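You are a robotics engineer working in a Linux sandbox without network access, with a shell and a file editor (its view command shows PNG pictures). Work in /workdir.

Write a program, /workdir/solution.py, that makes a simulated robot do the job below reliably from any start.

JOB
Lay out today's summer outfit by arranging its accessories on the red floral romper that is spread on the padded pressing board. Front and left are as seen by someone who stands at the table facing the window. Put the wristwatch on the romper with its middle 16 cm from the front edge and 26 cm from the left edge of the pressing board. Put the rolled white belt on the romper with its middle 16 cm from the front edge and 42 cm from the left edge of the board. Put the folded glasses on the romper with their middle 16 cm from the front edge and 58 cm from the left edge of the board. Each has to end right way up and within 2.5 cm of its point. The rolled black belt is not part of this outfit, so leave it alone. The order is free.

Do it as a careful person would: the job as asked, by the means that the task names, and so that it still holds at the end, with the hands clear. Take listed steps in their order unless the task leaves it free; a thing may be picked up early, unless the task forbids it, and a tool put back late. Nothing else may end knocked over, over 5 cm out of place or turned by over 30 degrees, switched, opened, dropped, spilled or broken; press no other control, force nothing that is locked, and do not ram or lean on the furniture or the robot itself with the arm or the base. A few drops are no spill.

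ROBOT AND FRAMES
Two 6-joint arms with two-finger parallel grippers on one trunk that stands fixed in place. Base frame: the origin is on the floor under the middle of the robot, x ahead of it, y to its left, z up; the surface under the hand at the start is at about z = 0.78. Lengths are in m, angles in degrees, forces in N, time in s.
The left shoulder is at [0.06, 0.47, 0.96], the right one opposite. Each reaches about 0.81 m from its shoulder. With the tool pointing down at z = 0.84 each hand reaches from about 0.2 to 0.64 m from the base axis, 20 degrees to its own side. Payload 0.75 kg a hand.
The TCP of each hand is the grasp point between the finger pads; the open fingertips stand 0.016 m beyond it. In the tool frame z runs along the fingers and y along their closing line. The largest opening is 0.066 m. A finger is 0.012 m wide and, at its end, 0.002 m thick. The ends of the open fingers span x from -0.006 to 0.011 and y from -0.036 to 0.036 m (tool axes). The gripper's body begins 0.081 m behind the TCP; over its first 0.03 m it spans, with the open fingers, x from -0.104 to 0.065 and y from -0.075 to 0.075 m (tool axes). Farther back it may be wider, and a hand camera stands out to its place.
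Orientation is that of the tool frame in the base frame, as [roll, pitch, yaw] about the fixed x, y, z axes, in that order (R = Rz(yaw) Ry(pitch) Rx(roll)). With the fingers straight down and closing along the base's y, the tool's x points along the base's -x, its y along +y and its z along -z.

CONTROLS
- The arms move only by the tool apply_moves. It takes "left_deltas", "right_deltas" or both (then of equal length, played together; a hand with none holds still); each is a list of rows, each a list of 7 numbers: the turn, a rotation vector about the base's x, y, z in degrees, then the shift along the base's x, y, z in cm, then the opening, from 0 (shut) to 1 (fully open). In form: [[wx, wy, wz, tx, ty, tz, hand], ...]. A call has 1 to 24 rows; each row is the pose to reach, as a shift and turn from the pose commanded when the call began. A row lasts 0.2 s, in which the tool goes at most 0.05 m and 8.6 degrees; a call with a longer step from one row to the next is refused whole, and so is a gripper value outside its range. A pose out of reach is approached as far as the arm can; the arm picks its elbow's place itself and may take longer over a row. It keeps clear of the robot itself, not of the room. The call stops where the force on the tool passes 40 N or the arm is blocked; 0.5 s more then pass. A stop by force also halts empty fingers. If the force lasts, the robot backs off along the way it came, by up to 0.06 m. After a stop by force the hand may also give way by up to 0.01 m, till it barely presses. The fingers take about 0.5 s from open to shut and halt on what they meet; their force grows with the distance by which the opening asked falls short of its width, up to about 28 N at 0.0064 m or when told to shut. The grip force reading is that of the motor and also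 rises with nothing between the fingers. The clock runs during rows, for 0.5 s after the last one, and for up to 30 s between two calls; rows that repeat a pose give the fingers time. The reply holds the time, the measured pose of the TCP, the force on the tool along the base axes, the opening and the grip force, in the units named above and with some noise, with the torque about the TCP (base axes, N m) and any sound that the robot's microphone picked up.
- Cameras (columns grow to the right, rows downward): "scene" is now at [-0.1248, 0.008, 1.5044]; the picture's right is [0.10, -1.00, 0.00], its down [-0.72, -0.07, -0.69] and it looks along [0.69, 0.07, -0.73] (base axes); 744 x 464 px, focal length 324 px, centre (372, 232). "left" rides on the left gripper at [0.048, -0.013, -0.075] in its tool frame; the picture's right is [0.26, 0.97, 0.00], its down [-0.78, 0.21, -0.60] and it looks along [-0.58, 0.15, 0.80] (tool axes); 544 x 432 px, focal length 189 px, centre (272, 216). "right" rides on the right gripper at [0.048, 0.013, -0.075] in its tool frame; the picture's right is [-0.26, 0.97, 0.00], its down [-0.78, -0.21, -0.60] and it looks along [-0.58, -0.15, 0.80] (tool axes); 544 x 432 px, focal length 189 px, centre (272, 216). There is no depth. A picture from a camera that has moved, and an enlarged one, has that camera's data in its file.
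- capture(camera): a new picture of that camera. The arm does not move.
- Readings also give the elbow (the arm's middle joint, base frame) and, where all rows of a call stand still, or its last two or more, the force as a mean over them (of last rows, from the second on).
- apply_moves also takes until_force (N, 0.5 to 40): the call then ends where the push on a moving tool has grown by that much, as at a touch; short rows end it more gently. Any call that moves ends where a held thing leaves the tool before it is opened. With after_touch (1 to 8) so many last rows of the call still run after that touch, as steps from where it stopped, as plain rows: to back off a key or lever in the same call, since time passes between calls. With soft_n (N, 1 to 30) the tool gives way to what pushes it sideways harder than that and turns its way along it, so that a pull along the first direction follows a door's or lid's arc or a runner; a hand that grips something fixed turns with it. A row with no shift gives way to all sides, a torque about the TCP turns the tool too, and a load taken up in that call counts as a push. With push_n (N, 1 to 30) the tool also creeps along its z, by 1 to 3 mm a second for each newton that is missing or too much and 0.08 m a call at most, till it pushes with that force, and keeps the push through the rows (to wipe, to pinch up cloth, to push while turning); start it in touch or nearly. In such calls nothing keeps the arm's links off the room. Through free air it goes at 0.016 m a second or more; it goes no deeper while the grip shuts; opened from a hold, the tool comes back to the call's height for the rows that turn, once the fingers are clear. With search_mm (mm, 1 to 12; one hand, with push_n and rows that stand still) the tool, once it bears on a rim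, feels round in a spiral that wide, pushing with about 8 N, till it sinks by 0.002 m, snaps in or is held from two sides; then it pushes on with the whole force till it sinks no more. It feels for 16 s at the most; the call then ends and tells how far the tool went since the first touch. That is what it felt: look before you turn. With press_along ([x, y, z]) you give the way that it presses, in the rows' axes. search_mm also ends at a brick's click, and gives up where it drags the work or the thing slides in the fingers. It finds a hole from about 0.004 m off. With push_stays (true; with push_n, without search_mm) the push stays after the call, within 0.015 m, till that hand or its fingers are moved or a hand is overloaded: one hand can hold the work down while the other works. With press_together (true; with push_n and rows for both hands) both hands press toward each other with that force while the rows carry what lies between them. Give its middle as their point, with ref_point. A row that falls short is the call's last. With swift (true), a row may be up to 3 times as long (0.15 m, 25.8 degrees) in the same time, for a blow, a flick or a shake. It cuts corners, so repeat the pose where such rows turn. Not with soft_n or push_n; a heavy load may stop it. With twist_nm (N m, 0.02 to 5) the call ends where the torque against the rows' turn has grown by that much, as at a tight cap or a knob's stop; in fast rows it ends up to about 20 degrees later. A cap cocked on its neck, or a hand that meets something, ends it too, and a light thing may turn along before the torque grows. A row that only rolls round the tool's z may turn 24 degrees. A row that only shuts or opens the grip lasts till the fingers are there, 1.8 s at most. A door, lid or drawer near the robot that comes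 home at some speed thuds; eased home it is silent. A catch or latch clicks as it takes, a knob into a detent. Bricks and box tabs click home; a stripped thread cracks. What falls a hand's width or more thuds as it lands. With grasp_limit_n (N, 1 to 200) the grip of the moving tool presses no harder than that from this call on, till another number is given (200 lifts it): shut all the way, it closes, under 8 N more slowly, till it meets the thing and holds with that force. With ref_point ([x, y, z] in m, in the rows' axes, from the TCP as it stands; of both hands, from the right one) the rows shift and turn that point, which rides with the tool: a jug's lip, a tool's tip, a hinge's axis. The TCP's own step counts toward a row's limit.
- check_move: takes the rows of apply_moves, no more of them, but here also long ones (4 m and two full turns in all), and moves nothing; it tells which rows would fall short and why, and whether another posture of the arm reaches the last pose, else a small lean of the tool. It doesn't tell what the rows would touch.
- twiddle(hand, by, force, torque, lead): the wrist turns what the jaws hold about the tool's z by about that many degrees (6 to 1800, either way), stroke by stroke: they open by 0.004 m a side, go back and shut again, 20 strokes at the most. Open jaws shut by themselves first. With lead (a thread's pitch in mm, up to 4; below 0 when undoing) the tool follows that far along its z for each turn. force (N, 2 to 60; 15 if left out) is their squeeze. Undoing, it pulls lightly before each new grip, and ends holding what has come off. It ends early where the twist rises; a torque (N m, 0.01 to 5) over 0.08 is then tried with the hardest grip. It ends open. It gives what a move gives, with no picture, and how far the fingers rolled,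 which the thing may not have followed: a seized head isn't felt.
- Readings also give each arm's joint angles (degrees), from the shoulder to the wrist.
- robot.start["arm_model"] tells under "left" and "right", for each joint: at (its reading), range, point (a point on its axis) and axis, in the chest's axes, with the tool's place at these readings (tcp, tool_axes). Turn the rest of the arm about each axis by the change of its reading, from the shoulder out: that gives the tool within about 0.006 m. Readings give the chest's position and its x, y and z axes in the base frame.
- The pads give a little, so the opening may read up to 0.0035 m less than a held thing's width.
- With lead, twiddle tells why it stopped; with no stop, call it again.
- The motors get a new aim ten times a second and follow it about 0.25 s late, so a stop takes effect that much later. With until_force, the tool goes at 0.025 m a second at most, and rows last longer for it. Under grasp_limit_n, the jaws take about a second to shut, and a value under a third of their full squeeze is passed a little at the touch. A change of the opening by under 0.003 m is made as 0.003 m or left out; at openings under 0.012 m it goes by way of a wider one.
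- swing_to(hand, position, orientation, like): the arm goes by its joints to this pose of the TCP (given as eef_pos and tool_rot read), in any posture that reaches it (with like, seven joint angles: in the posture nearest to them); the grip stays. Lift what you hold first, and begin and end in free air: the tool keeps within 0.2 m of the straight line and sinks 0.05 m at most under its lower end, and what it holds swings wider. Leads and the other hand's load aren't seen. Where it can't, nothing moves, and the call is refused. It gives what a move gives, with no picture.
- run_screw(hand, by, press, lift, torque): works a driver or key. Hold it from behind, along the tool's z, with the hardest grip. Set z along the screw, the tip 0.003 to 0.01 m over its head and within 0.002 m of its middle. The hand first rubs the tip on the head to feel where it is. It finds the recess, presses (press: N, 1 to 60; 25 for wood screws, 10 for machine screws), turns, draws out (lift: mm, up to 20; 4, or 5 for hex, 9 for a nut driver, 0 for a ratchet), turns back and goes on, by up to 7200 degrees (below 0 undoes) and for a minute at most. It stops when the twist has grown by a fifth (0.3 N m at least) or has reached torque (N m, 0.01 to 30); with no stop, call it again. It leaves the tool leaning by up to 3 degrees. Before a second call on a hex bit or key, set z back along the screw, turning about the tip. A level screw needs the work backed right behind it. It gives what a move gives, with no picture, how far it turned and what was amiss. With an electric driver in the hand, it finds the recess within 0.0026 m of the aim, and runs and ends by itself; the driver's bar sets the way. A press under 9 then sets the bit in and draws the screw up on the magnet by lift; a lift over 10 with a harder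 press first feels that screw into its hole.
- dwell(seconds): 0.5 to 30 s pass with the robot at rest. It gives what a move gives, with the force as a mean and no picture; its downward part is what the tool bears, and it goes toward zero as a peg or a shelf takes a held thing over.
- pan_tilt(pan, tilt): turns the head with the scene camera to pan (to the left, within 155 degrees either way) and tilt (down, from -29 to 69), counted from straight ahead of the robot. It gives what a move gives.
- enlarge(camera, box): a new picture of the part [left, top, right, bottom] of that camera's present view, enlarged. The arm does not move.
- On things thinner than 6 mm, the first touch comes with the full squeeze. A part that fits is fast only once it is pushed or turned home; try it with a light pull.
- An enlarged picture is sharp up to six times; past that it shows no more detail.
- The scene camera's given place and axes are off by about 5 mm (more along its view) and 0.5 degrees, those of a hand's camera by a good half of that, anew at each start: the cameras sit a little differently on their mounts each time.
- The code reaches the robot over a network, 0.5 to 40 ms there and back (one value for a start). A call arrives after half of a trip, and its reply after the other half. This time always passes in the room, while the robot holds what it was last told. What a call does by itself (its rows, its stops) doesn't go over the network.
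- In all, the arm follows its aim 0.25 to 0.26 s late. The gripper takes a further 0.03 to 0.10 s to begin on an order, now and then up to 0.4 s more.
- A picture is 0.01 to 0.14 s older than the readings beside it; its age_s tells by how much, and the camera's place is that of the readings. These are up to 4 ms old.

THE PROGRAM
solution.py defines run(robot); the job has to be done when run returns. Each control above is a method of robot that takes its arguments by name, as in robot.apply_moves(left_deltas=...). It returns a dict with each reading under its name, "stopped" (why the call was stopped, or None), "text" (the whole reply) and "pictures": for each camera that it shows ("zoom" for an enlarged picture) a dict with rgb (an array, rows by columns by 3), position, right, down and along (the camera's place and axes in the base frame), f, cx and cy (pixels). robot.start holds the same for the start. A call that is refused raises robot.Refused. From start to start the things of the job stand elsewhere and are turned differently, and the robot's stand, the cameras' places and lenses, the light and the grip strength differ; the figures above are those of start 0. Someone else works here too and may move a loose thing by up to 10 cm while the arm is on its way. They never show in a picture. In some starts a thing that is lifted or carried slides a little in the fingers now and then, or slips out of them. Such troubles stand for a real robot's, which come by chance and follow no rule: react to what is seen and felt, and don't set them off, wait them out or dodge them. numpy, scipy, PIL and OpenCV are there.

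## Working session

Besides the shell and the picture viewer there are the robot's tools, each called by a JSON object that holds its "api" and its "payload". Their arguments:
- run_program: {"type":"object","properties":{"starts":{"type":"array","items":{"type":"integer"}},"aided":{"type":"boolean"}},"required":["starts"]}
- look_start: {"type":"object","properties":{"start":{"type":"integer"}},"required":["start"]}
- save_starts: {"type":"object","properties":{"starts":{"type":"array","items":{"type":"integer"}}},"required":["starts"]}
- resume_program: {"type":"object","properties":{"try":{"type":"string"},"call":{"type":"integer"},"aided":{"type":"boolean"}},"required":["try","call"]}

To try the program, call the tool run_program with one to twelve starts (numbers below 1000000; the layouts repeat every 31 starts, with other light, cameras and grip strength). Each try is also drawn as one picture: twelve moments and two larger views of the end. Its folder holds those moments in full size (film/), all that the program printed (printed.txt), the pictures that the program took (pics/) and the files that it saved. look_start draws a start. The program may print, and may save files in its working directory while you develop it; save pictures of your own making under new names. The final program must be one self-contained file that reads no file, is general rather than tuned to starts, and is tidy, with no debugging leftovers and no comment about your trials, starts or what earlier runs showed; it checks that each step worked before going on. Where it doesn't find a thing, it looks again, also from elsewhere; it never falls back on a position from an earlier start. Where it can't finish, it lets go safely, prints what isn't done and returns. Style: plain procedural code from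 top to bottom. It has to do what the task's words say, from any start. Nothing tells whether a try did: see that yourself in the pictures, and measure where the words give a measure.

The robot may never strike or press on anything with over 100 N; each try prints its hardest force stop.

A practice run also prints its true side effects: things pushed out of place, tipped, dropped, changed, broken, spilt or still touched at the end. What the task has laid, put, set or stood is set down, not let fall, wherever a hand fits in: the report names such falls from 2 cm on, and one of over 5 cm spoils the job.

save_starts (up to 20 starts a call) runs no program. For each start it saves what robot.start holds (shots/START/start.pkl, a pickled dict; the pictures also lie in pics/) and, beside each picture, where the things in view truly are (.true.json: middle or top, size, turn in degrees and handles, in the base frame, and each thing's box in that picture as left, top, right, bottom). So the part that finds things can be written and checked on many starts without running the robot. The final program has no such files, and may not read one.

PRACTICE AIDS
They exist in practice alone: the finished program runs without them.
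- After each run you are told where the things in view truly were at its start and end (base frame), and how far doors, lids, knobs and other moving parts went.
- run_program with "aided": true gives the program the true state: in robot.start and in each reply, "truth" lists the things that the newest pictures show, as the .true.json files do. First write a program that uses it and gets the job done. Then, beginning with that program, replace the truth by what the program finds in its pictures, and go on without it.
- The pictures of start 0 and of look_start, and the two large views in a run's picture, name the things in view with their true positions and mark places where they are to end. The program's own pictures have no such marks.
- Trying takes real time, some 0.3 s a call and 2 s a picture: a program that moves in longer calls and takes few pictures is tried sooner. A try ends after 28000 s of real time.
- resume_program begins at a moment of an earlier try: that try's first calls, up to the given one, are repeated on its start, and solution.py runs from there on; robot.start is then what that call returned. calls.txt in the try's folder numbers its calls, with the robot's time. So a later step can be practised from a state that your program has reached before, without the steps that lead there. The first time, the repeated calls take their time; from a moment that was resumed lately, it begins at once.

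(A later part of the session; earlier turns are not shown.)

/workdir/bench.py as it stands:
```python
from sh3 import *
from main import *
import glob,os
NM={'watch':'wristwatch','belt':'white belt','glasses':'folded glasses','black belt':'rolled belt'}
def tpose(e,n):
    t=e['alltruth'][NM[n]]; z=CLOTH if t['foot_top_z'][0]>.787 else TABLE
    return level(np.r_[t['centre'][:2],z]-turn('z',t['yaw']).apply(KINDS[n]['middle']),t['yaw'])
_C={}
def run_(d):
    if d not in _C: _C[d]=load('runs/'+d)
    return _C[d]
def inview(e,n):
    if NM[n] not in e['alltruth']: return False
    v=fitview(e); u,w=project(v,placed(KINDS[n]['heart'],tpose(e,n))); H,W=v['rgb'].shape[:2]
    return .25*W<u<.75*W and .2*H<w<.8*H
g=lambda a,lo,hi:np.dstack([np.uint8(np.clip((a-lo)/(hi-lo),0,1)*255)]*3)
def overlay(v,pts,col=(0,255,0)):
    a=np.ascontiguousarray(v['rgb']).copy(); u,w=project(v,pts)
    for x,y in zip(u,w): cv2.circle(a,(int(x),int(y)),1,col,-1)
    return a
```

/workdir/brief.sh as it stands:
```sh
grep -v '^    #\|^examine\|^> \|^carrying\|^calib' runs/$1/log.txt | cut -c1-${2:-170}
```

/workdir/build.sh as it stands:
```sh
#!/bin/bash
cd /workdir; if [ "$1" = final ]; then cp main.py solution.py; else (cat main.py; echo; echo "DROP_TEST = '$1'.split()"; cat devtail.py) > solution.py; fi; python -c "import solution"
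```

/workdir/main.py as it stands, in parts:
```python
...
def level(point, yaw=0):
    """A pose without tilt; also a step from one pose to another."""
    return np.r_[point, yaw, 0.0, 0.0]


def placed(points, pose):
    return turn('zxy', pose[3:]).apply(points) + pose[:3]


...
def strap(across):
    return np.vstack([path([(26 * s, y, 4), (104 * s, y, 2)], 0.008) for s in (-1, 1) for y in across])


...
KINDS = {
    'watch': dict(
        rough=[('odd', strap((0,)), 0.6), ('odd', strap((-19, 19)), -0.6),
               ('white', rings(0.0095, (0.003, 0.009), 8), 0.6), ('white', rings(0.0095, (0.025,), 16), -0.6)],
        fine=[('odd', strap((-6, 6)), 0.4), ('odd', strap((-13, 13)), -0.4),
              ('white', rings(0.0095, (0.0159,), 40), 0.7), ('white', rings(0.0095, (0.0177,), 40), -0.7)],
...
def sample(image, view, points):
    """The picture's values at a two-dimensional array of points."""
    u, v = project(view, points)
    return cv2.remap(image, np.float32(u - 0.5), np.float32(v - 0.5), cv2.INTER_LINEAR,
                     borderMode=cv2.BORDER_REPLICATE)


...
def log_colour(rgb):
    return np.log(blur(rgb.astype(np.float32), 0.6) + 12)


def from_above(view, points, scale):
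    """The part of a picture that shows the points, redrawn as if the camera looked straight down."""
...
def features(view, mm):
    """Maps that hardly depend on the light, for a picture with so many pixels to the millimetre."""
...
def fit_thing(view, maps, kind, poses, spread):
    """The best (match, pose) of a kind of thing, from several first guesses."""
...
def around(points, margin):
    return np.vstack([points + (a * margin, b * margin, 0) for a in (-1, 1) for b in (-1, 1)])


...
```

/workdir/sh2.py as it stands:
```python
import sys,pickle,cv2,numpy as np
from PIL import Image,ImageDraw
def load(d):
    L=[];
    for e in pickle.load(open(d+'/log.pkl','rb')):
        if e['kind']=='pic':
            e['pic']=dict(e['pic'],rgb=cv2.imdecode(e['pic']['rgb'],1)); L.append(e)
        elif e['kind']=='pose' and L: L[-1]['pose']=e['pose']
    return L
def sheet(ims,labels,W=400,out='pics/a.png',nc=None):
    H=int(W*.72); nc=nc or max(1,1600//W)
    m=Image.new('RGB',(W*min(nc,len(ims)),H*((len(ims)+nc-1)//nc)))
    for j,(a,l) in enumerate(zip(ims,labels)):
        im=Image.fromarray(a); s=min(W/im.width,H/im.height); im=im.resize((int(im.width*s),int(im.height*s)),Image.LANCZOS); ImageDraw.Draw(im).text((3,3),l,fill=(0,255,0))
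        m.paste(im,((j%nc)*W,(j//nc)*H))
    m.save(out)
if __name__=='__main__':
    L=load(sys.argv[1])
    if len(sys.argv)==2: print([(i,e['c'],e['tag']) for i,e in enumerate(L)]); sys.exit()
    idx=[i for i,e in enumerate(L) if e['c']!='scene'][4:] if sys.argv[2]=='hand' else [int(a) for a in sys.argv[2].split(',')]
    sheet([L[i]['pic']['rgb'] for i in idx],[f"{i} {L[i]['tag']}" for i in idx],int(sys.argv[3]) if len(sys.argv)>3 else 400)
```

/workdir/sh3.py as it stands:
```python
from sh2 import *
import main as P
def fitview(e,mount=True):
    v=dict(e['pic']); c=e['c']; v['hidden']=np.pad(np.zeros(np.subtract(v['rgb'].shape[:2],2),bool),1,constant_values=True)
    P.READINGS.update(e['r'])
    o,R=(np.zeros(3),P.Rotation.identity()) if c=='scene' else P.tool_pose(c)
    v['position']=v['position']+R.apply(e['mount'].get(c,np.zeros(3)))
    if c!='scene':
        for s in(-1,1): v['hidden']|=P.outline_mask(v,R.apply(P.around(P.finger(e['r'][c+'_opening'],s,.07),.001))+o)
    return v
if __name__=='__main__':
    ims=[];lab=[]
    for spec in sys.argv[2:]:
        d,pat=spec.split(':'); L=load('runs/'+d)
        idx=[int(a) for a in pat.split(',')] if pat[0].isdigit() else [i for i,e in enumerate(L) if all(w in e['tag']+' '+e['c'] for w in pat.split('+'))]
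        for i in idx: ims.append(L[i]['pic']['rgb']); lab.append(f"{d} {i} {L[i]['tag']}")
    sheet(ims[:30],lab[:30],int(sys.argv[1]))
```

```bash
cd /workdir && grep -v '^    #\|^> \|^carrying\|^calib\|examine: b\|examine: g' runs/010_start2/log.txt | cut -c1-175 | sed -n 3,26p; echo ======; grep -v '^    #\|^> \|^carrying\|^calib\|examine: b\|^creep: True' runs/010_start6/log.txt | awk '!(/^examine/ && seen[substr($0,1,32)]++)' | cut -c1-175 | tail -42; grep -h "stopped" runs/010_start*/log.txt | cut -c1-200
```

```text
survey: watch miss 323 belt miss 287 glasses miss 272 missing []
make_plan: watch left point [0.     0.     0.0202] z [-0.7071  0.     -0.7071] az -89 turn 40 strain 0.00 0.22 clear 48 49
hand_look: watch m 0.86 [ 0.358   0.2816  0.774  91.4991  0.      0.    ] change [-17.7   3.5  -6.    0.6] vs true [-7.   3.6 -5. ] yaw 1 tilt 1.0
hand_look: watch m 0.98 [ 0.3578  0.2802  0.7749 91.4991  0.      0.    ] change [-0.2 -1.3  1.   0. ] vs true [-7.2  2.2 -4.1] yaw 1 tilt 1.0
creep: True left [-0.8 -0.1  1. ]
hand_look: watch m 0.80 [ 0.3573  0.2822  0.7754 91.4991  0.      0.    ] change [-0.5  2.   0.4  0. ] vs true [-7.7  4.2 -3.6] yaw 1 tilt 1.0
take: ok width 0.0385 off [-2.   1.7  1.9]
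DROP watch at 0.476
examine: watch at [0.4919 0.1939] -> watch m 0.80 [  0.4726   0.2145   0.7883  84.6671   0.0166 -23.5582] vs true [14.6  0.5 12.3] yaw -17 tilt 13.0
survey: watch miss 207 belt miss 287 glasses miss 271 missing []
make_plan: watch left point [0.     0.     0.0202] z [-0.7071  0.     -0.7071] az -116 turn 45 strain 0.00 0.13 clear 19 49
hand_look: watch m 0.29 None change None 
take: FAILED
examine: watch at [0.4726 0.2145] -> watch m 0.81 [  0.4725   0.2143   0.7883  83.0862  -0.8765 -23.7459] vs true [14.5  0.3 12.3] yaw -19 tilt 13.0
survey: watch miss 207 belt miss 287 glasses miss 271 missing []
make_plan: watch left point [0.     0.     0.0202] z [-0.7071  0.     -0.7071] az -118 turn 45 strain 0.00 0.13 clear 19 50
hand_look: watch m 0.24 None change None 
take: FAILED
examine: watch at [0.4725 0.2143] -> watch m 0.82 [  0.4727   0.2144   0.7882  83.2307  -0.4121 -23.358 ] vs true [14.7  0.4 12.2] yaw -19 tilt 13.0
survey: watch miss 207 belt miss 287 glasses miss 271 missing []
make_plan: watch left point [0.     0.     0.0202] z [-0.7071  0.     -0.7071] az -117 turn 45 strain 0.00 0.13 clear 19 50
hand_look: watch m 0.27 None change None 
take: FAILED
examine: watch at [0.4727 0.2144] -> watch m 0.82 [  0.4727   0.2147   0.7877  83.4572   0.1959 -22.1612] vs true [14.7  0.7 11.7] yaw -19 tilt 13.0
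======
DROP belt at 0.459
examine: watch at [0.4437 0.116 ] -> watch m 0.61 [  0.4437   0.116    0.7887 108.3953  -0.0449 -10.0122] vs true [-0.3  2.   9.7] yaw 13 tilt 1.0
examine: glasses at [ 0.3564 -0.2504] -> glasses m 0.56 [ 0.3568 -0.2522  0.78   -0.8265  0.      0.    ] vs true [6.8 1.8 0. ] yaw -1 tilt 0.0
survey: watch miss 191 belt miss 310 glasses miss 278 missing []
make_plan: belt right point [ 0.0169 -0.0231  0.044 ] z [ 0.433  0.25  -0.866] az -42 turn 60 strain 0.00 1.07 clear 35 92
hand_look: belt m 1.25 [  0.3279  -0.1439   0.7787 288.2399   0.       0.    ] change [-7.5  5.9 -1.3  0. ] vs true [-1.9  7.2 -0.3] yaw 2 tilt 1.0
hand_look: belt m 1.06 [  0.327   -0.1435   0.7785 288.2399   0.       0.    ] change [-0.9  0.4 -0.2  0. ] vs true [-2.8  7.6 -0.5] yaw 2 tilt 1.0
hand_look: belt m 0.96 [  0.3263  -0.1439   0.7781 288.2399   0.       0.    ] change [-0.7 -0.4 -0.4  0. ] vs true [-3.5  7.2 -0.9] yaw 2 tilt 1.0
take: ok width 0.0335 off [-2.6 -0.8  0.4]
creep: False left [ -1.1   0.2 -35.9]
creep: False left [1.3 0.1 2.2]
examine: watch at [0.443 0.117] -> watch m 0.61 [  0.4432   0.1159   0.7894 108.4856   0.1069 -11.387 ] vs true [-0.8  1.9 10.4] yaw 13 tilt 1.0
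examine: glasses at [ 0.3568 -0.2522] -> glasses m 0.58 [ 0.3531 -0.267   0.78    1.5257  0.      0.    ] vs true [7.1 2.  0. ] yaw -0 tilt 0.0
survey: watch miss 191 belt miss 9 glasses miss 283 missing []
make_plan: glasses right point [0.     0.008  0.0347] z [ 0.4226 -0.31   -0.8517] az 11 turn 15 strain 0.00 0.00 clear 52 59
hand_look: glasses m 0.57 [ 0.3467 -0.2627  0.7844  6.3697  0.      0.    ] change [-6.4  4.3  4.4  4.8] vs true [0.7 6.3 4.4] yaw 4 tilt 0.0
hand_look: glasses m 0.59 [ 0.345  -0.2623  0.7841  6.3697  0.      0.    ] change [-1.7  0.5 -0.3  0. ] vs true [-1.   6.7  4.1] yaw 4 tilt 0.0
hand_look: glasses m 0.48 [ 0.3431 -0.2627  0.7833  6.3697  0.      0.    ] change [-2.  -0.4 -0.8  0. ] vs true [-2.9  6.3  3.3] yaw 4 tilt 0.0
take: ok width 0.0393 off [-4.7 -2.3 -0.9]
DROP glasses at 0.417
examine: watch at [0.4432 0.1159] -> watch m 0.61 [  0.4435   0.116    0.7887 109.6637  -0.1568  -9.5514] vs true [-0.5  2.   9.7] yaw 15 tilt 1.0
examine: glasses at [ 0.4301 -0.2523] -> glasses m 0.29 [  0.4466  -0.2429   0.78   273.1724   0.       0.    ] vs true [ 79.6 -88.9  13. ] yaw -94 tilt 109.0
examine: glasses at [0.548 0.036] -> glasses m 0.39 [  0.54     0.0367   0.794  285.6751   0.       0.    ] vs true [173.  190.7  27. ] yaw -81 tilt 109.0
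examine: glasses at [ 0.5   -0.238] -> glasses m 0.32 [  0.4881  -0.2447   0.794  256.7721   0.       0.    ] vs true [121.1 -90.7  27. ] yaw -110 tilt 109.0
examine: glasses at [ 0.533 -0.142] -> glasses m 0.33 [  0.5263  -0.1365   0.794  250.9058   0.       0.    ] vs true [159.3  17.5  27. ] yaw -116 tilt 109.0
examine: glasses at [ 0.479 -0.31 ] -> glasses m 0.21 [  0.4881  -0.2873   0.792  439.1266   1.4239 -21.5467] vs true [ 121.1 -133.3   25. ] yaw 72 tilt 109.0
examine: glasses at [0.605 0.291] -> glasses m 0.30 [  0.5963   0.2889   0.794  193.7004   0.       0.    ] vs true [229.3 442.9  27. ] yaw -173 tilt 109.0
survey: watch miss 191 belt miss 10 glasses miss 278 missing []
make_plan: NONE
examine: watch at [0.4435 0.116 ] -> watch m 0.61 [  0.4437   0.1161   0.7887 108.3424   0.0504 -10.0122] vs true [-0.3  2.1  9.7] yaw 13 tilt 1.0
examine: glasses at [0.54   0.0367] -> glasses m 0.38 [  0.5399   0.0368   0.794  285.5659   0.       0.    ] vs true [172.9 190.8  27. ] yaw -81 tilt 109.0
examine: glasses at [0.602 0.291] -> glasses m 0.30 [  0.5963   0.2888   0.794  193.5544   0.       0.    ] vs true [229.3 442.8  27. ] yaw -173 tilt 109.0
survey: watch miss 191 belt miss 10 glasses miss 272 missing []
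make_plan: NONE
examine: watch at [0.4437 0.1161] -> watch m 0.60 [  0.4432   0.116    0.7894 107.9525   0.1211 -11.3869] vs true [-0.8  2.  10.4] yaw 13 tilt 1.0
examine: glasses at [0.5412 0.0312] -> glasses m 0.39 [  0.5399   0.0368   0.794  285.5714   0.       0.    ] vs true [172.9 190.8  27. ] yaw -81 tilt 109.0
examine: glasses at [0.758 0.252] -> glasses m 0.15 [  0.749    0.2773   0.794  188.1646   0.       0.    ] vs true [382.  431.3  27. ] yaw -179 tilt 109.0
survey: watch miss 191 belt miss 9 glasses miss 278 missing []
make_plan: NONE
examine: watch at [0.4432 0.116 ] -> watch m 0.61 [  0.4435   0.1161   0.7888 109.9359   0.1741 -10.1799] vs true [-0.5  2.1  9.8] yaw 15 tilt 1.0
examine: glasses at [0.5399 0.0368] -> glasses m 0.38 [  0.5399   0.0366   0.794  285.6224   0.       0.    ] vs true [172.9 190.6  27. ] yaw -81 tilt 109.0
survey: watch miss 191 belt miss 10 glasses miss 278 missing []
    #80 t82 l cmd [-0.2 -0.4 10. ] got [ 1.7 -0.3  4.6] at [0.623, 0.089, 0.8288] F[-12.5, 7.4, -1.1] o 0.0536 j6 52.1 stopped in row 1 (left hand): the force on the tool passed its limit at 40 N (the
    #36 t36 l cmd [ 1.9 -4.  20.4] got [ 0.8 -0.4 10.8] at [0.4195, 0.1216, 0.8233] F[-5.3, 2.9, -0.5] o 0.0 j6 44.9 stopped in row 2 (left hand): the held thing left the tool; the commanded pose is n
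    #66 t70 l cmd [ 1.6 -1.8 15.6] got [ 2.3 -2.7 18.1] at [0.4231, 0.1201, 0.8344] F[-4.6, 2.5, -0.4] o 0.0 j6 44.4 stopped in row 1 (left hand): the held thing left the tool; the commanded pose is n
    #145 t164 r cmd [169.5  34.9  -0. ] got [88.8 22.3 10.5] at [0.3783, -0.136, 0.8685] F[-1.0, -1.2, -1.4] o 0.0 j6 37.2 stopped in row 5 (right hand): the held thing left the tool; the commanded po
```

```bash
cd /workdir && sed -n '1,112p' runs/010_start6/log.txt | grep -v 'pic \|examine: [bg]\|^> ' | sed -n '4,200p' | cut -c1-150 | grep -v "j6 [0-9.]*  $" ; grep -n "" runs/010_start6/log.txt | grep -B5 "held thing left" | cut -c1-130; grep -B7 "passed its limit" runs/010_start5/log.txt | cut -c1-130; grep find_board runs/010_start*/log.txt runs/009_start*/log.txt | cut -c1-90
```

```text
calibrate_hand: [ 0.0041 -0.0019 -0.0036]
find_board: [ 0.4733 -0.0652  0.78   -0.0352  0.      0.    ] {'left': array([ 0.0025, -0.0035, -0.0013]), 'right': array([ 0.0041, -0.0019, -0.0036])
examine: watch at [0.425 0.123] -> watch m 0.66 [ 0.4323  0.1213  0.78   91.7027  0.      0.    ] vs true [6.3 3.3 1. ] yaw 2 tilt 1.0
survey: watch miss 203 belt miss 321 glasses miss 278 missing []
    #15 check 'every row is in reach'
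make_plan: watch left point [0.     0.     0.0205] z [-0.5736  0.     -0.8192] az -88 turn 45 strain 0.00 0.54 clear 5 63
hand_look: watch m 0.74 [ 0.4216  0.1217  0.7752 83.7047  0.      0.    ] change [-10.7   0.3  -4.8  -8. ] vs true [-4.4  3.7 -3.8] yaw -6 tilt 1.0
hand_look: watch m 0.77 [ 0.4223  0.1177  0.7761 83.7047  0.      0.    ] change [ 0.7 -4.   0.9  0. ] vs true [-3.7 -0.3 -2.9] yaw -6 tilt 1.0
hand_look: watch m 0.77 [ 0.4229  0.118   0.7758 83.7047  0.      0.    ] change [ 0.6  0.4 -0.3  0. ] vs true [-3.1  0.  -3.2] yaw -6 tilt 1.0
creep: True left [-0.3 -0.1  0. ]
hand_look: watch m 0.84 [ 0.4206  0.118   0.7764 83.7047  0.      0.    ] change [-2.4 -0.   0.6  0. ] vs true [-5.4 -0.  -2.6] yaw -6 tilt 1.0
take: ok width 0.0386 off [-2.8 -0.2  1.1]
carrying_height: 0.816
    #36 t36 l cmd [ 1.9 -4.  20.4] got [ 0.8 -0.4 10.8] at [0.4195, 0.1216, 0.8233] F[-5.3, 2.9, -0.5] o 0.0 j6 44.9 stopped in row 2 (left hand): the
examine: watch at [0.4313 0.1249] -> watch m 0.64 [ 0.4346  0.1246  0.78   92.4073  0.      0.    ] vs true [6.6 3.6 1. ] yaw 1 tilt 1.0
survey: watch miss 201 belt miss 321 glasses miss 278 missing []
    #44 check 'every row is in reach'
make_plan: watch left point [0.     0.     0.0204] z [-0.6428  0.     -0.766 ] az -88 turn 45 strain 0.00 0.12 clear 3 55
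hand_look: watch m 0.74 [ 0.4226  0.1243  0.7735 85.0376  0.      0.    ] change [-12.   -0.3  -6.5  -7.4] vs true [-5.4  3.3 -5.5] yaw -6 tilt 1.0
hand_look: watch m 0.74 [ 0.4238  0.12    0.7751 85.0376  0.      0.    ] change [ 1.2 -4.3  1.6  0. ] vs true [-4.2 -1.  -3.9] yaw -6 tilt 1.0
hand_look: watch m 0.76 [ 0.4246  0.1208  0.7751 85.0376  0.      0.    ] change [0.8 0.8 0.  0. ] vs true [-3.4 -0.2 -3.9] yaw -6 tilt 1.0
creep: False left [-1.  -0.6 -4.4]
hand_look: watch m 0.83 [ 0.4224  0.121   0.7755 85.0376  0.      0.    ] change [-2.2  0.3  0.3  0. ] vs true [-5.6  0.  -3.5] yaw -6 tilt 1.0
take: ok width 0.0384 off [-1.8 -1.4 -3.3]
carrying_height: 0.816
    #66 t70 l cmd [ 1.6 -1.8 15.6] got [ 2.3 -2.7 18.1] at [0.4231, 0.1201, 0.8344] F[-4.6, 2.5, -0.4] o 0.0 j6 44.4 stopped in row 1 (left hand): the
51:hand_look: watch m 0.84 [ 0.4206  0.118   0.7764 83.7047  0.      0.    ] change [-2.4 -0.   0.6  0. ] vs true [-5.4 -0.  -2.6]
52:    #34 t33 l cmd [0. 0. 0.] got [ 0.2  0.1 -0.5] at [0.4234, 0.1182, 0.7958] F[-0.3, 0.2, 6.8] o 0.0386 j6 41.8  
53:take: ok width 0.0386 off [-2.8 -0.2  1.1]
54:carrying_height: 0.816
55:    #35 t34 l cmd [-2.8 -0.2 37.1] got [-4.7  3.8 16.7] at [0.4187, 0.122, 0.8125] F[14.6, -9.3, -9.1] o 0.0393 j6 44.5  
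56:    #36 t36 l cmd [ 1.9 -4.  20.4] got [ 0.8 -0.4 10.8] at [0.4195, 0.1216, 0.8233] F[-5.3, 2.9, -0.5] o 0.0 j6 44.9 stopped in
--
100:hand_look: watch m 0.83 [ 0.4224  0.121   0.7755 85.0376  0.      0.    ] change [-2.2  0.3  0.3  0. ] vs true [-5.6  0.  -3.5
101:    #64 t68 l cmd [0. 0. 0.] got [-0.5  0.3 -0.2] at [0.4242, 0.1224, 0.7992] F[-3.8, 3.5, 2.1] o 0.0384 j6 42.4  
102:take: ok width 0.0384 off [-1.8 -1.4 -3.3]
103:carrying_height: 0.816
104:    #65 t69 l cmd [-1.8 -1.4 32.7] got [-3.4  0.4 17.1] at [0.4208, 0.1228, 0.8163] F[7.0, -4.2, -9.8] o 0.0384 j6 44.3  
105:    #66 t70 l cmd [ 1.6 -1.8 15.6] got [ 2.3 -2.7 18.1] at [0.4231, 0.1201, 0.8344] F[-4.6, 2.5, -0.4] o 0.0 j6 44.4 stopped i
--
232:    #142 t160 r cmd [0. 0. 0.] got [1.1 0.3 0.3] at [0.2907, -0.1561, 0.8215] F[-3.6, -4.7, 4.2] o 0.0328 j6 37.4  
233:take: ok width 0.0328 off [-1.8 -1.4  0.4]
234:carrying_height: 0.816
235:    #143 t161 r cmd [-1.8 -1.4 36.4] got [-4.2 -6.8 24.1] at [0.2865, -0.1629, 0.8456] F[-0.1, -0.4, -10.8] o 0.0328 j6 41.8  
236:    #144 t162 r cmd [ 2.4  5.4 12.3] got [ 3.   4.6 12.4] at [0.2895, -0.1583, 0.858] F[0.5, 0.1, -9.2] o 0.0328 j6 41.9  
237:    #145 t164 r cmd [169.5  34.9  -0. ] got [88.8 22.3 10.5] at [0.3783, -0.136, 0.8685] F[-1.0, -1.2, -1.4] o 0.0 j6 37.2 sto
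    #74 t78 l cmd [0. 0. 0.] got [-0.4  0.3  0. ] at [0.621, 0.0888, 0.8118] F[-25.1, 13.2, 3.4] o 0.0534 j6 49.8  
> withdraw left watch
    #75 t78 l cmd [ 0.  0. 10.] got [-1.7  1.   0. ] at [0.6193, 0.0898, 0.8118] F[-19.1, 11.4, 0.3] o 0.0534 j6 50.7  
    #76 t79 l cmd [ 1.7 -1.  10. ] got [ 0.1 -0.3  0.3] at [0.6194, 0.0895, 0.8121] F[6.2, -5.7, -1.2] o 0.0534 j6 50.7  
    #77 t80 l cmd [ 1.6 -0.7 10. ] got [0.1 0.5 0.9] at [0.6195, 0.09, 0.813] F[18.8, -12.2, -5.0] o 0.0536 j6 51.1  
    #78 t80 l cmd [ 1.6 -1.2 10. ] got [ 1.4 -0.7  4.7] at [0.6209, 0.0893, 0.8177] F[26.6, -17.3, -5.0] o 0.0536 j6 51.6  
    #79 t81 l cmd [ 0.2 -0.4 10. ] got [0.4 0.  6.5] at [0.6213, 0.0893, 0.8242] F[20.2, -12.7, -6.1] o 0.0536 j6 52.3  
    #80 t82 l cmd [-0.2 -0.4 10. ] got [ 1.7 -0.3  4.6] at [0.623, 0.089, 0.8288] F[-12.5, 7.4, -1.1] o 0.0536 j6 52.1 stopped in 
runs/010_start1/log.txt:find_board: [ 0.4652 -0.0681  0.78   -0.2173  0.      0.    ] {'le
runs/010_start2/log.txt:find_board: [ 0.4777 -0.0686  0.78   -0.2288  0.      0.    ] {'le
runs/010_start5/log.txt:find_board: [ 0.4579 -0.0683  0.78   -0.3816  0.      0.    ] {'le
runs/010_start6/log.txt:find_board: [ 0.4733 -0.0652  0.78   -0.0352  0.      0.    ] {'le
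runs/009_start0/log.txt:find_board: [ 0.4575 -0.0798  0.78   -0.0912] {'left': array([ 0.0
runs/009_start3/log.txt:find_board: [ 0.4779 -0.0595  0.78    0.1101] {'left': array([ 0.0
runs/009_start4/log.txt:find_board: [ 0.4685 -0.0604  0.78    0.0764] {'left': array([ 0.0
runs/009_start7/log.txt:find_board: [ 0.4704 -0.1139  0.78   -0.0198] {'left': array([ 0.0
runs/009_start8/log.txt:find_board: [ 0.4684 -0.0764  0.78   -0.4209] {'left': array([0.00
runs/009_start9/log.txt:find_board: [ 0.4568 -0.0701  0.78   -0.7872] {'left': array([-0.0
```

```bash
cd /workdir && python - <<'EOF'
from sh3 import *
ims=[];lab=[]
L=load('runs/010_start6'); 
w=[i for i,e in enumerate(L) if e['tag'].startswith('hand_look') and 'watch' in e['tag']]
ex=[i for i,e in enumerate(L) if e['tag']=='examine watch']
for i in [w[2],w[5],ex[-1]]: ims.append(L[i]['pic']['rgb']); lab.append(f"s6 {i} {L[i]['tag']}")
t=[i for i,e in enumerate(L) if e['tag']=='survey ' or e['tag'].strip()=='survey'][-1]
a=L[t]['pic']['rgb']; H,W=a.shape[:2]; ims.append(a[H//2:H*85//100,:W//2]); lab.append('tile')
L=load('runs/010_start2'); ex=[i for i,e in enumerate(L) if e['tag']=='examine watch']; w=[i for i,e in enumerate(L) if e['tag'].startswith('hand_look') and 'watch' in e['tag']]
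for i in [ex[1],w[3]]: ims.append(L[i]['pic']['rgb']); lab.append(f"s2 {i} {L[i]['tag']}")
sheet(ims,lab,500)
EOF
```

```text
(no output)
```

View /workdir/pics/a.png

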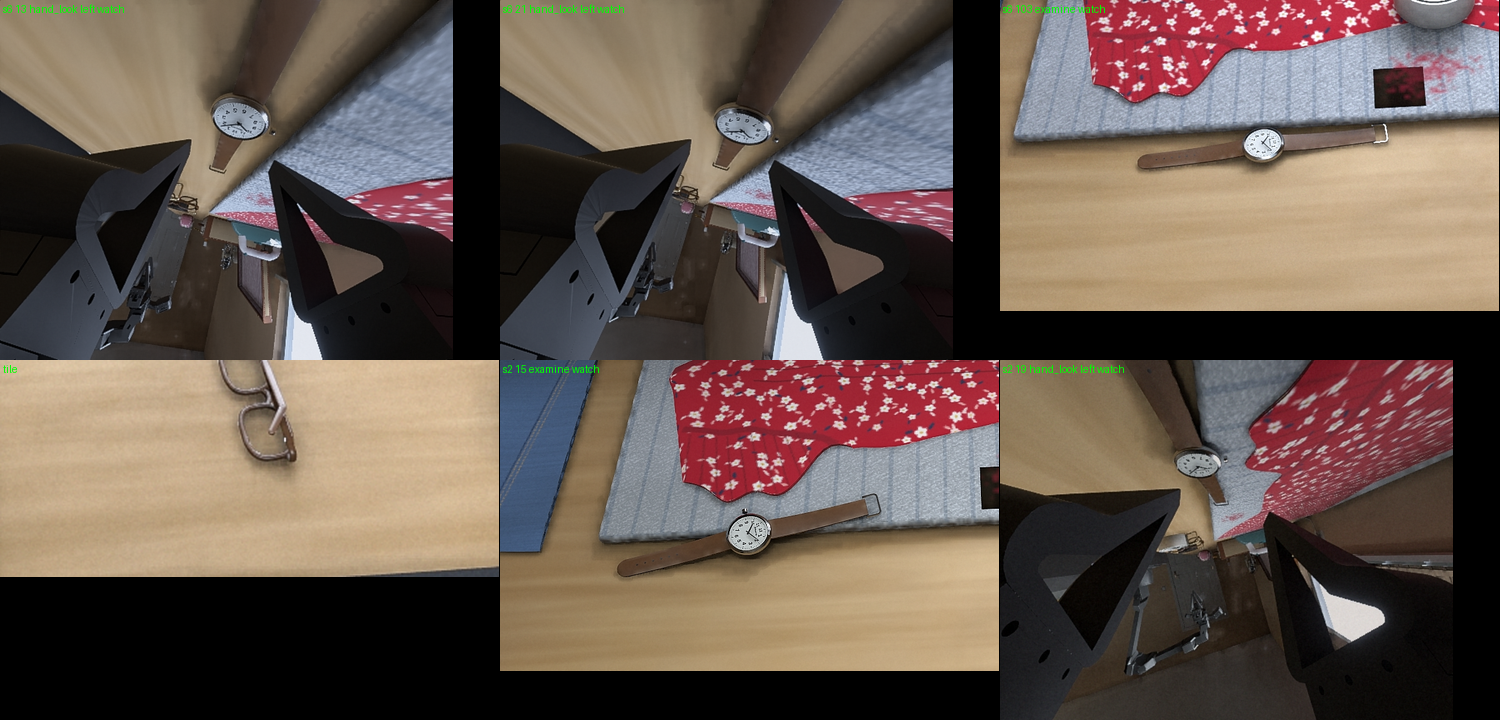

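```bash
cd /workdir
cat > t6.py <<'EOF'
from bench import *
np.set_printoptions(precision=2,suppress=True,linewidth=200)
for d in sorted(glob.glob('runs/009_*')+glob.glob('runs/010_*')):
    L=load(d); out=d[5:]
    E=[e for e in L if e['tag']=='examine watch' and inview(e,'watch')]
    for e in (E[0],E[-1]):
        p=tpose(e,'watch'); v=from_above(fitview(e),around(p[None,:3],.15),2); M=features(v,2); c=log_colour(v['rgb'])
        m,q=fit_thing(v,M,KINDS['watch'],[p,p+level((.008,0,0)),p-level((.008,0,0))],(.005,0,0,2))
        f=lambda pts:np.array([np.median(sample(a,v,placed(pts,q)[None])) for a in (c[...,0]-c[...,1],c[...,1]-c[...,2])])
        out+=f' | z{p[2]} strap{f(strap((-4,0,4)))} ground{f(strap((-25,25)))}'
    print(out)
EOF
python t6.py
```

```text
009_start0 | z0.78 strap[0.23 0.16] ground[0.12 0.21] | z0.794 strap[0.2  0.11] ground[ 1.12 -0.27]
009_start3 | z0.78 strap[0.23 0.2 ] ground[0.13 0.26] | z0.794 strap[0.22 0.15] ground[ 1.12 -0.25]
009_start4 | z0.78 strap[0.22 0.13] ground[0.15 0.23] | z0.794 strap[0.17 0.07] ground[ 1.1  -0.29]
009_start7 | z0.78 strap[0.23 0.17] ground[0.14 0.24] | z0.794 strap[0.13 0.06] ground[ 1.14 -0.27]
009_start8 | z0.78 strap[0.27 0.26] ground[0.11 0.24] | z0.794 strap[0.21 0.14] ground[ 1.19 -0.27]
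009_start9 | z0.78 strap[0.26 0.2 ] ground[0.15 0.24] | z0.794 strap[0.24 0.12] ground[ 1.08 -0.29]
010_start1 | z0.78 strap[0.18 0.11] ground[0.07 0.14] | z0.794 strap[0.15 0.04] ground[ 0.97 -0.36]
010_start2 | z0.78 strap[0.27 0.25] ground[0.15 0.29] | z0.78 strap[0.23 0.19] ground[0.15 0.29]
010_start5 | z0.78 strap[0.22 0.13] ground[0.13 0.19] | z0.794 strap[0.15 0.05] ground[ 1.13 -0.29]
010_start6 | z0.78 strap[0.2 0.1] ground[0.15 0.23] | z0.78 strap[0.18 0.16] ground[0.08 0.1 ]
```

```bash
cd /workdir && wc -l main.py && sed -n 1,330p main.py
```

```text
770 main.py
"""Lay the wristwatch, the white belt and the glasses out on the romper.

Lengths are in metres and angles in degrees.  The pose of a thing has six numbers: the x, y and z
of its underside, its turn about the vertical, and its tilts about x and y.
"""
import cv2
import numpy as np
from scipy.optimize import linprog
from scipy.spatial import cKDTree
from scipy.spatial.transform import Rotation

FROM_FRONT = 0.16
FROM_LEFT = {'watch': 0.26, 'belt': 0.42, 'glasses': 0.58}
NEAR_ENOUGH = 0.016
MOST_TRIES = 4

TABLE = 0.780
CLOTH = 0.794
BOARD_SIZE = (0.60, 0.84)
UP = np.array([0.0, 0.0, 1.0])
SHOULDER = {'left': np.array([0.06, 0.47, 0.96]), 'right': np.array([0.06, -0.47, 0.96])}
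FULLY_OPEN = 0.066

READINGS = {}                                            # the robot's latest reply
JAWS = {'left': FULLY_OPEN, 'right': FULLY_OPEN}         # the openings asked for
CAMERAS = {}                                             # each camera's data on its mount
MOUNT_ERROR = {}                                         # how far it truly sits from there


# ---------------------------------------------------------------- shapes

def turn(axis, degrees):
    return Rotation.from_euler(axis, degrees, degrees=True)


def level(point, yaw=0):
    """A pose without tilt; also a step from one pose to another."""
    return np.r_[point, yaw, 0.0, 0.0]


def placed(points, pose):
    return turn('zxy', pose[3:]).apply(points) + pose[:3]


def path(corners, spacing=0.003):
    """Evenly spaced points along a line through corners that are given in millimetres."""
    corners = np.array(corners, float) / 1000
    length = np.r_[0, np.cumsum(np.linalg.norm(np.diff(corners, axis=0), axis=1))]
    at = np.linspace(0, length[-1], int(length[-1] / spacing) + 2)
    return np.stack([np.interp(at, length, corners[:, k]) for k in range(3)], -1)


def arc(height, radius, angles):
    """Level points round the vertical axis; the radius may change from point to point."""
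    a = np.radians(angles)
    return np.stack([radius * np.cos(a), radius * np.sin(a), height + 0 * a], -1)


def rings(height, radii, count):
    return np.vstack([arc(height, radius, np.arange(count) * 360 / count) for radius in radii])


def spiral(first, last, count, outward=0.0):
    """Points on the upper edge of a rolled belt, by the angle from its buckle end."""
    angles = np.linspace(first, last, count)
    return arc(0.038, 0.0436 - 0.0052 * angles / 360 + outward, -angles)


def strap(across):
    return np.vstack([path([(26 * s, y, 4), (104 * s, y, 2)], 0.008) for s in (-1, 1) for y in across])


def lens_rim(side):
    a = np.linspace(0, 2 * np.pi, 25)
    u, v = [np.sign(w) * np.abs(w) ** 0.8 for w in (np.cos(a), np.sin(a))]
    return path(np.stack([33.3 * side + 26 * u, -13 + 7.3 * v, 20 + 18 * v], -1), 0.005)


def board_edges(grow):
    """The board's front and side edges, from the middle of its front, moved out by some mm."""
    half = BOARD_SIZE[1] * 500
    return np.vstack([path([(2 - grow, 20 - half, 1), (2 - grow, half - 20, 1)], 0.02)]
                     + [path([(20, s * (half + grow), 9), (260, s * (half + grow), 9)], 0.006) for s in (-1, 1)])


def finger_edges(grow):
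    """The outline of the open fingertips in the tool frame, moved out by some mm."""
    return np.vstack([path([(-3.4 - grow, 33 * s, -5), (-0.6 - grow, 33 * s, 14.2 + grow),
                            (9.5 + grow, 33 * s, 14.2 + grow), (14 + grow, 40.5 * s, -5)], 0.001) for s in (-1, 1)])


def finger(opening, side, length=0.097):
    """Points on the end of one finger, in the tool frame."""
    return np.array([(x, side * min(opening / 2 + thick, 0.075), 0.016 - back)
                     for back in np.arange(0, length, 0.006) for thick in (0, 0.002 + 0.42 * back)
                     for x in np.linspace(-0.003 - 0.17 * back, 0.011 + 0.3 * back, 4)])


def hand_body(opening):
    """Points on the fingers and on the gripper's body, in the tool frame."""
    body = [(x, y, z) for x in np.linspace(-0.104, 0.065, 9) for y in np.linspace(-0.075, 0.075, 9) for z in (-0.081, -0.111)]
    return np.vstack([finger(opening, -1), finger(opening, 1), body])


BUCKLE = path([(46.6, -11.5, 36), (75.6, 3, 36), (78.6, 3, 30), (78.6, 3, 4)])
FRAME = np.vstack([
    lens_rim(1), lens_rim(-1), path([(-8, -8.5, 31), (8, -8.5, 31)]),
    path([(61, -7.5, 32.5), (67, -4.5, 30), (65, 8, 25.5), (-35, 21, 18.5), (-56, 16, 2.5)]),
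    path([(-61, -7.5, 32.5), (-67, -4.5, 31), (-65, 2.5, 29), (39, 14, 18.5), (57, 9.5, 2.5)])])
HALO = np.vstack([FRAME + shift for shift in rings(0, (0.0045,), 4)])

# For each kind of thing:
#   rough, fine  how it looks: rows of (feature map, points on the thing, weight)
#   least, sure  the fine match at which it may be there, and at which it surely is
#   yaws, flips  the turns to search, and further turns that look much alike
#   heart        the point that pictures fix best
#   middle       the middle of its outline
#   body         points on its outside
#   straddle     how far the fingers go in past its top, with some room to spare
#   width, force what the jaws read when they hold it, and how hard they may
KINDS = {
    'watch': dict(
        rough=[('odd', strap((0,)), 0.6), ('odd', strap((-19, 19)), -0.6),
               ('white', rings(0.0095, (0.003, 0.009), 8), 0.6), ('white', rings(0.0095, (0.025,), 16), -0.6)],
        fine=[('odd', strap((-6, 6)), 0.4), ('odd', strap((-13, 13)), -0.4),
              ('white', rings(0.0095, (0.0159,), 40), 0.7), ('white', rings(0.0095, (0.0177,), 40), -0.7)],
        clear=0, least=0.45, sure=0.6, yaws=range(0, 180, 4), flips=(0,), heart=(0, 0, 0.0095), middle=(0, 0, 0),
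        body=np.vstack([rings(z, (0.019,), 20) for z in (0, 0.01)] + [path([(-117, y, 3), (117, y, 3)], 0.004) for y in (-10, 10)]),
        straddle=0.025, width=(0.031, 0.044), force=20),
    'belt': dict(
        rough=[('stripes', rings(0.038, (0.027, 0.036), 14), 0.5), ('stripes', rings(0.038, (0.012, 0.051), 14), -0.5),
               ('grey', rings(0.038, (0.027, 0.036), 14), 0.5), ('grey', rings(0.038, (0.056,), 14), -0.5)],
        fine=[('white', spiral(5, 1530, 150), 1.0), ('white', spiral(5, 1170, 110, -0.0026), -0.8),
              ('white', spiral(5, 355, 30, 0.0026), -0.2), ('wire', BUCKLE, 0.3)],
        clear=0, least=0.45, sure=0.6, yaws=(0,), flips=range(0, 360, 30), heart=(0, 0, 0.038), middle=(0.0196, -0.001, 0),
        body=np.vstack([BUCKLE, rings(0.038, (0.02, 0.032), 20)] + [rings(z, (0.044,), 48) for z in (0, 0.01, 0.02, 0.03, 0.038)]),
        straddle=0.026, width=(0.022, 0.043), force=40),
    'glasses': dict(
        rough=[('wire', FRAME[::2], 1.0)], fine=[('odd', FRAME, 1.0), ('odd', HALO, -1.0)], clear=0.004,
        least=0.38, sure=0.5, yaws=range(0, 360, 6), flips=(0, 180), heart=(0, 0, 0.022), middle=(0, 0, 0),
        body=FRAME, straddle=0.05, width=(0.028, 0.050), force=14)}
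KINDS['black belt'] = KINDS['belt']


def surface_at(board, points):
    x, y, _ = turn('z', -board[3]).apply(points - board[:3]).T
    return np.where((0 < x) & (x < BOARD_SIZE[0]) & (abs(y) < BOARD_SIZE[1] / 2), CLOTH, TABLE)


def resting(board, name, pose):
    """The pose in which a thing lies at that place: flat, or propped up by the board's edge."""
    arms = turn('z', pose[3]).apply(KINDS[name]['body'])
    ground = surface_at(board, arms + pose[:3]) - np.where(arms[:, 2] < 0.005, 0, arms[:, 2])
    z, *slopes = linprog((1, 0, 0), -np.c_[np.ones(len(arms)), arms[:, :2]], -ground, bounds=(None, None)).x
    return np.r_[pose[:2], z, pose[3], np.degrees(np.arctan([slopes[1], -slopes[0]]))]


def goal_point(board, name):
    return placed((FROM_FRONT, BOARD_SIZE[1] / 2 - FROM_LEFT[name], CLOTH - TABLE), board)


def goal_pose(board, name, yaw):
    return level(goal_point(board, name) - turn('z', yaw).apply(KINDS[name]['middle']), yaw)


def miss(board, name, pose):
    return np.linalg.norm((placed(KINDS[name]['middle'], pose) - goal_point(board, name))[:2])


# ---------------------------------------------------------------- matching shapes to pictures

def project(view, points):
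    """Pixel columns and rows of points."""
    ray = np.asarray(points) - view['position']
    depth = np.maximum(ray @ view['along'], 1e-3)
    return (view['cx'] + view['f'] * (ray @ view['right']) / depth,
            view['cy'] + view['f'] * (ray @ view['down']) / depth)


def sample(image, view, points):
    """The picture's values at a two-dimensional array of points."""
    u, v = project(view, points)
    return cv2.remap(image, np.float32(u - 0.5), np.float32(v - 0.5), cv2.INTER_LINEAR,
                     borderMode=cv2.BORDER_REPLICATE)


def pixels_per_mm(view, point):
    return view['f'] / max((np.asarray(point) - view['position']) @ view['along'], 0.05) / 1000


def blur(image, sigma):
    return cv2.GaussianBlur(image, (0, 0), max(sigma, 0.3))


def log_colour(rgb):
    return np.log(blur(rgb.astype(np.float32), 0.6) + 12)


def from_above(view, points, scale):
    """The part of a picture that shows the points, redrawn as if the camera looked straight down."""
    x, y, z = view['position']
    height, step = points[:, 2].mean(), 0.001 / scale
    flat = view['position'] + (points - view['position']) * (height - z) / np.minimum(points[:, 2:] - z, -0.04)
    low, high = flat.min(0), flat.max(0)
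    xs, ys = [np.arange(high[k], low[k], -step) - step / 2 for k in (0, 1)]
    grid = np.stack(np.meshgrid(xs, ys, [height], indexing='ij'), -1)[:, :, 0]
    rgb = blur(view['rgb'], 0.5 * pixels_per_mm(view, grid.mean((0, 1))) / scale)
    return dict(rgb=sample(rgb, view, grid), hidden=sample(np.float32(view['hidden']), view, grid) > 0,
                position=view['position'], right=np.array([0, -1, 0]), down=np.array([-1, 0, 0]), along=-UP,
                f=(z - height) / step, cx=(high[1] - y) / step, cy=(high[0] - x) / step)


def features(view, mm):
    """Maps that hardly depend on the light, for a picture with so many pixels to the millimetre."""
    shown = ~view['hidden']
    usual = np.median(view['rgb'][shown], axis=0) if shown.any() else 0
    rgb = np.uint8(np.where(shown[..., None], view['rgb'], usual))
    colour = log_colour(rgb)

    small = cv2.resize(rgb, None, fx=1 / mm, fy=1 / mm, interpolation=cv2.INTER_AREA)
    change = colour - log_colour(cv2.resize(cv2.medianBlur(small, 53), shown.shape[::-1]))
    light = change.mean(2)
    tint = np.linalg.norm(change - light[..., None], axis=2)
    browner = change[..., 0] - change[..., 1]
    bluer = change[..., 2] - change[..., 0]
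    not_wood = 0.6 * np.hypot(1.1 * light, 4 * tint).clip(0, 1) + 0.4 * np.maximum(browner / 0.15, bluer / 0.4).clip(0, 1)

    redness = colour[..., 0] - colour[..., 1]
    red = ((redness - 0.55) / 0.3).clip(0, 1)
    red_share = blur(red, 12 * mm)
    cloth_redness, cloth_red = [blur(red * part, 12 * mm) / (red_share + 1e-4) for part in (redness, colour[..., 0])]
    not_flower = (0.6 - 3 * (colour[..., 0] - cloth_red)).clip(0.2, 1)
    not_cloth = (1.6 - 2 * redness / cloth_redness.clip(0.5)).clip(0, 1) * not_flower

    odd = np.where(red_share > 0.12, not_cloth, not_wood) * shown
    white = colour.min(2)
    ripple = np.sqrt(blur((white - blur(white, 1.5 * mm)) ** 2, 1.5 * mm))
    return {'white': white, 'bright': colour.max(2), 'odd': odd, 'wire': odd - blur(odd, 6 * mm),
            'stripes': np.minimum(ripple / 0.15, 1), 'grey': np.exp(white - colour.max(2))}


def scan(view, maps, terms, low, high, surface, yaws, count=1, step=0.003):
    """The best few (match, pose) of a shape that lies on a level surface between two corners."""
    pad = int(max(np.linalg.norm(points, axis=1).max() for _, points, _ in terms) / step) + 2
    xs, ys = [np.arange(low[k] - pad * step, high[k] + pad * step, step) for k in (0, 1)]
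    grid = np.stack(np.meshgrid(xs, ys, [surface], indexing='ij'), -1)[:, :, 0]
    rows, columns = len(xs) - 2 * pad, len(ys) - 2 * pad
    sigma = 670 * step * pixels_per_mm(view, grid.mean((0, 1)))
    soft = {name: blur(maps[name], sigma) for name in {term[0] for term in terms}}
    layers = {}
    match = np.zeros((len(yaws), rows, columns), np.float32)
    for k, yaw in enumerate(yaws):
        for name, points, weight in terms:
            for i, j, layer in np.rint(turn('z', yaw).apply(points) / step).astype(int):
                if (name, layer) not in layers:
                    layers[name, layer] = sample(soft[name], view, grid + layer * step * UP)
                match[k] += weight / len(points) * layers[name, layer][pad + i:, pad + j:][:rows, :columns]
    found, best, gap = [], match.max(0), int(0.03 / step)
    for _ in range(count):
        i, j = np.unravel_index(best.argmax(), best.shape)
        found.append((float(best[i, j]), level(grid[pad + i, pad + j], yaws[match[:, i, j].argmax()])))
        best[max(i - gap, 0):i + gap, max(j - gap, 0):j + gap] = -9
    return found


def fit(view, maps, stages, pose, pivot, spread):
    """Shift and turn a shape till it best matches the maps; gives (match, pose).

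    A stage is (terms, blur in mm, rounds).  `spread` tells how far the shape is expected to
    shift sideways and along the line of sight, to tilt and to turn about its pivot.
    """
    rng = np.random.default_rng(0)
    pivot = placed(pivot, pose)
    mm = pixels_per_mm(view, pivot)
    sight = (pivot - view['position']) / np.linalg.norm(pivot - view['position'])
    directions = np.array([(1, 0, 0), (0, 1, 0), sight])
    spread = np.array(spread, float)[[0, 0, 1, 2, 2, 3]]
    mean, cov = np.zeros(6), np.eye(6)
    for terms, sigma, rounds in stages:
        soft = {name: blur(maps[name], sigma * mm) for name in {term[0] for term in terms}}
        arms = [placed(points, pose) - pivot for _, points, _ in terms]
        cov = 2 * cov + 0.01 * np.eye(6)
        for _ in range(rounds):
            trial = rng.multivariate_normal(mean, cov, 400)
            trial[0] = mean
            shifts, turns = (trial * spread)[:, :3] @ directions, (trial * spread)[:, 3:]
            axes = Rotation.from_rotvec(turns, degrees=True).as_matrix().transpose(0, 2, 1)
            match = sum(weight * sample(soft[name], view, arm @ axes + pivot + shifts[:, None]).mean(1)
                        for (name, _, weight), arm in zip(terms, arms))
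            best = np.argsort(0.002 * (trial ** 2).sum(1) - match)[:40]
            cov = 0.3 * cov + 0.7 * (trial[best] - mean).T @ (trial[best] - mean) / len(best)
            mean = trial[best].mean(0)
    return float(match[best[0]]), pose + level(shifts[best[0]], turns[best[0], 2])


def in_sight(view, terms, pose, clear):
    """The terms without their hidden points.

    Points that stand for the ground beside a thing also have to be clear of the thing itself.
    """
    pixels = [np.stack(project(view, placed(points, pose)), -1) for _, points, _ in terms]
    itself = cKDTree(pixels[0])
    clear = 1000 * clear * pixels_per_mm(view, pose[:3])
    seen = []
    for (name, points, weight), at in zip(terms, pixels):
        keep = sample(np.float32(view['hidden']), view, placed(points, pose)[None])[0] < 0.5
        if weight < 0:
            keep &= itself.query(at)[0] >= clear
        seen.append((name, points[keep] if keep.sum() > 3 else points, weight))
    return seen


def fit_thing(view, maps, kind, poses, spread):
    """The best (match, pose) of a kind of thing, from several first guesses."""
    fits = []
    for pose in poses:
        rough, fine = [in_sight(view, kind[marks], pose, kind['clear']) for marks in ('rough', 'fine')]
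        stages = [(rough, 2.5, 5), (rough + fine, 1.0, 6), (fine, 0.4, 8)]
        fits += [fit(view, maps, stages[skip:], pose, kind['heart'], spread) for skip in (0, 1)]
    return best_of(fits)


def outline_terms(name, edges, grow):
    return [(name, edges(grow), 1.0), (name, edges(-grow), -1.0)]


def best_of(matches):
    return max(matches, key=lambda found: found[0])
```

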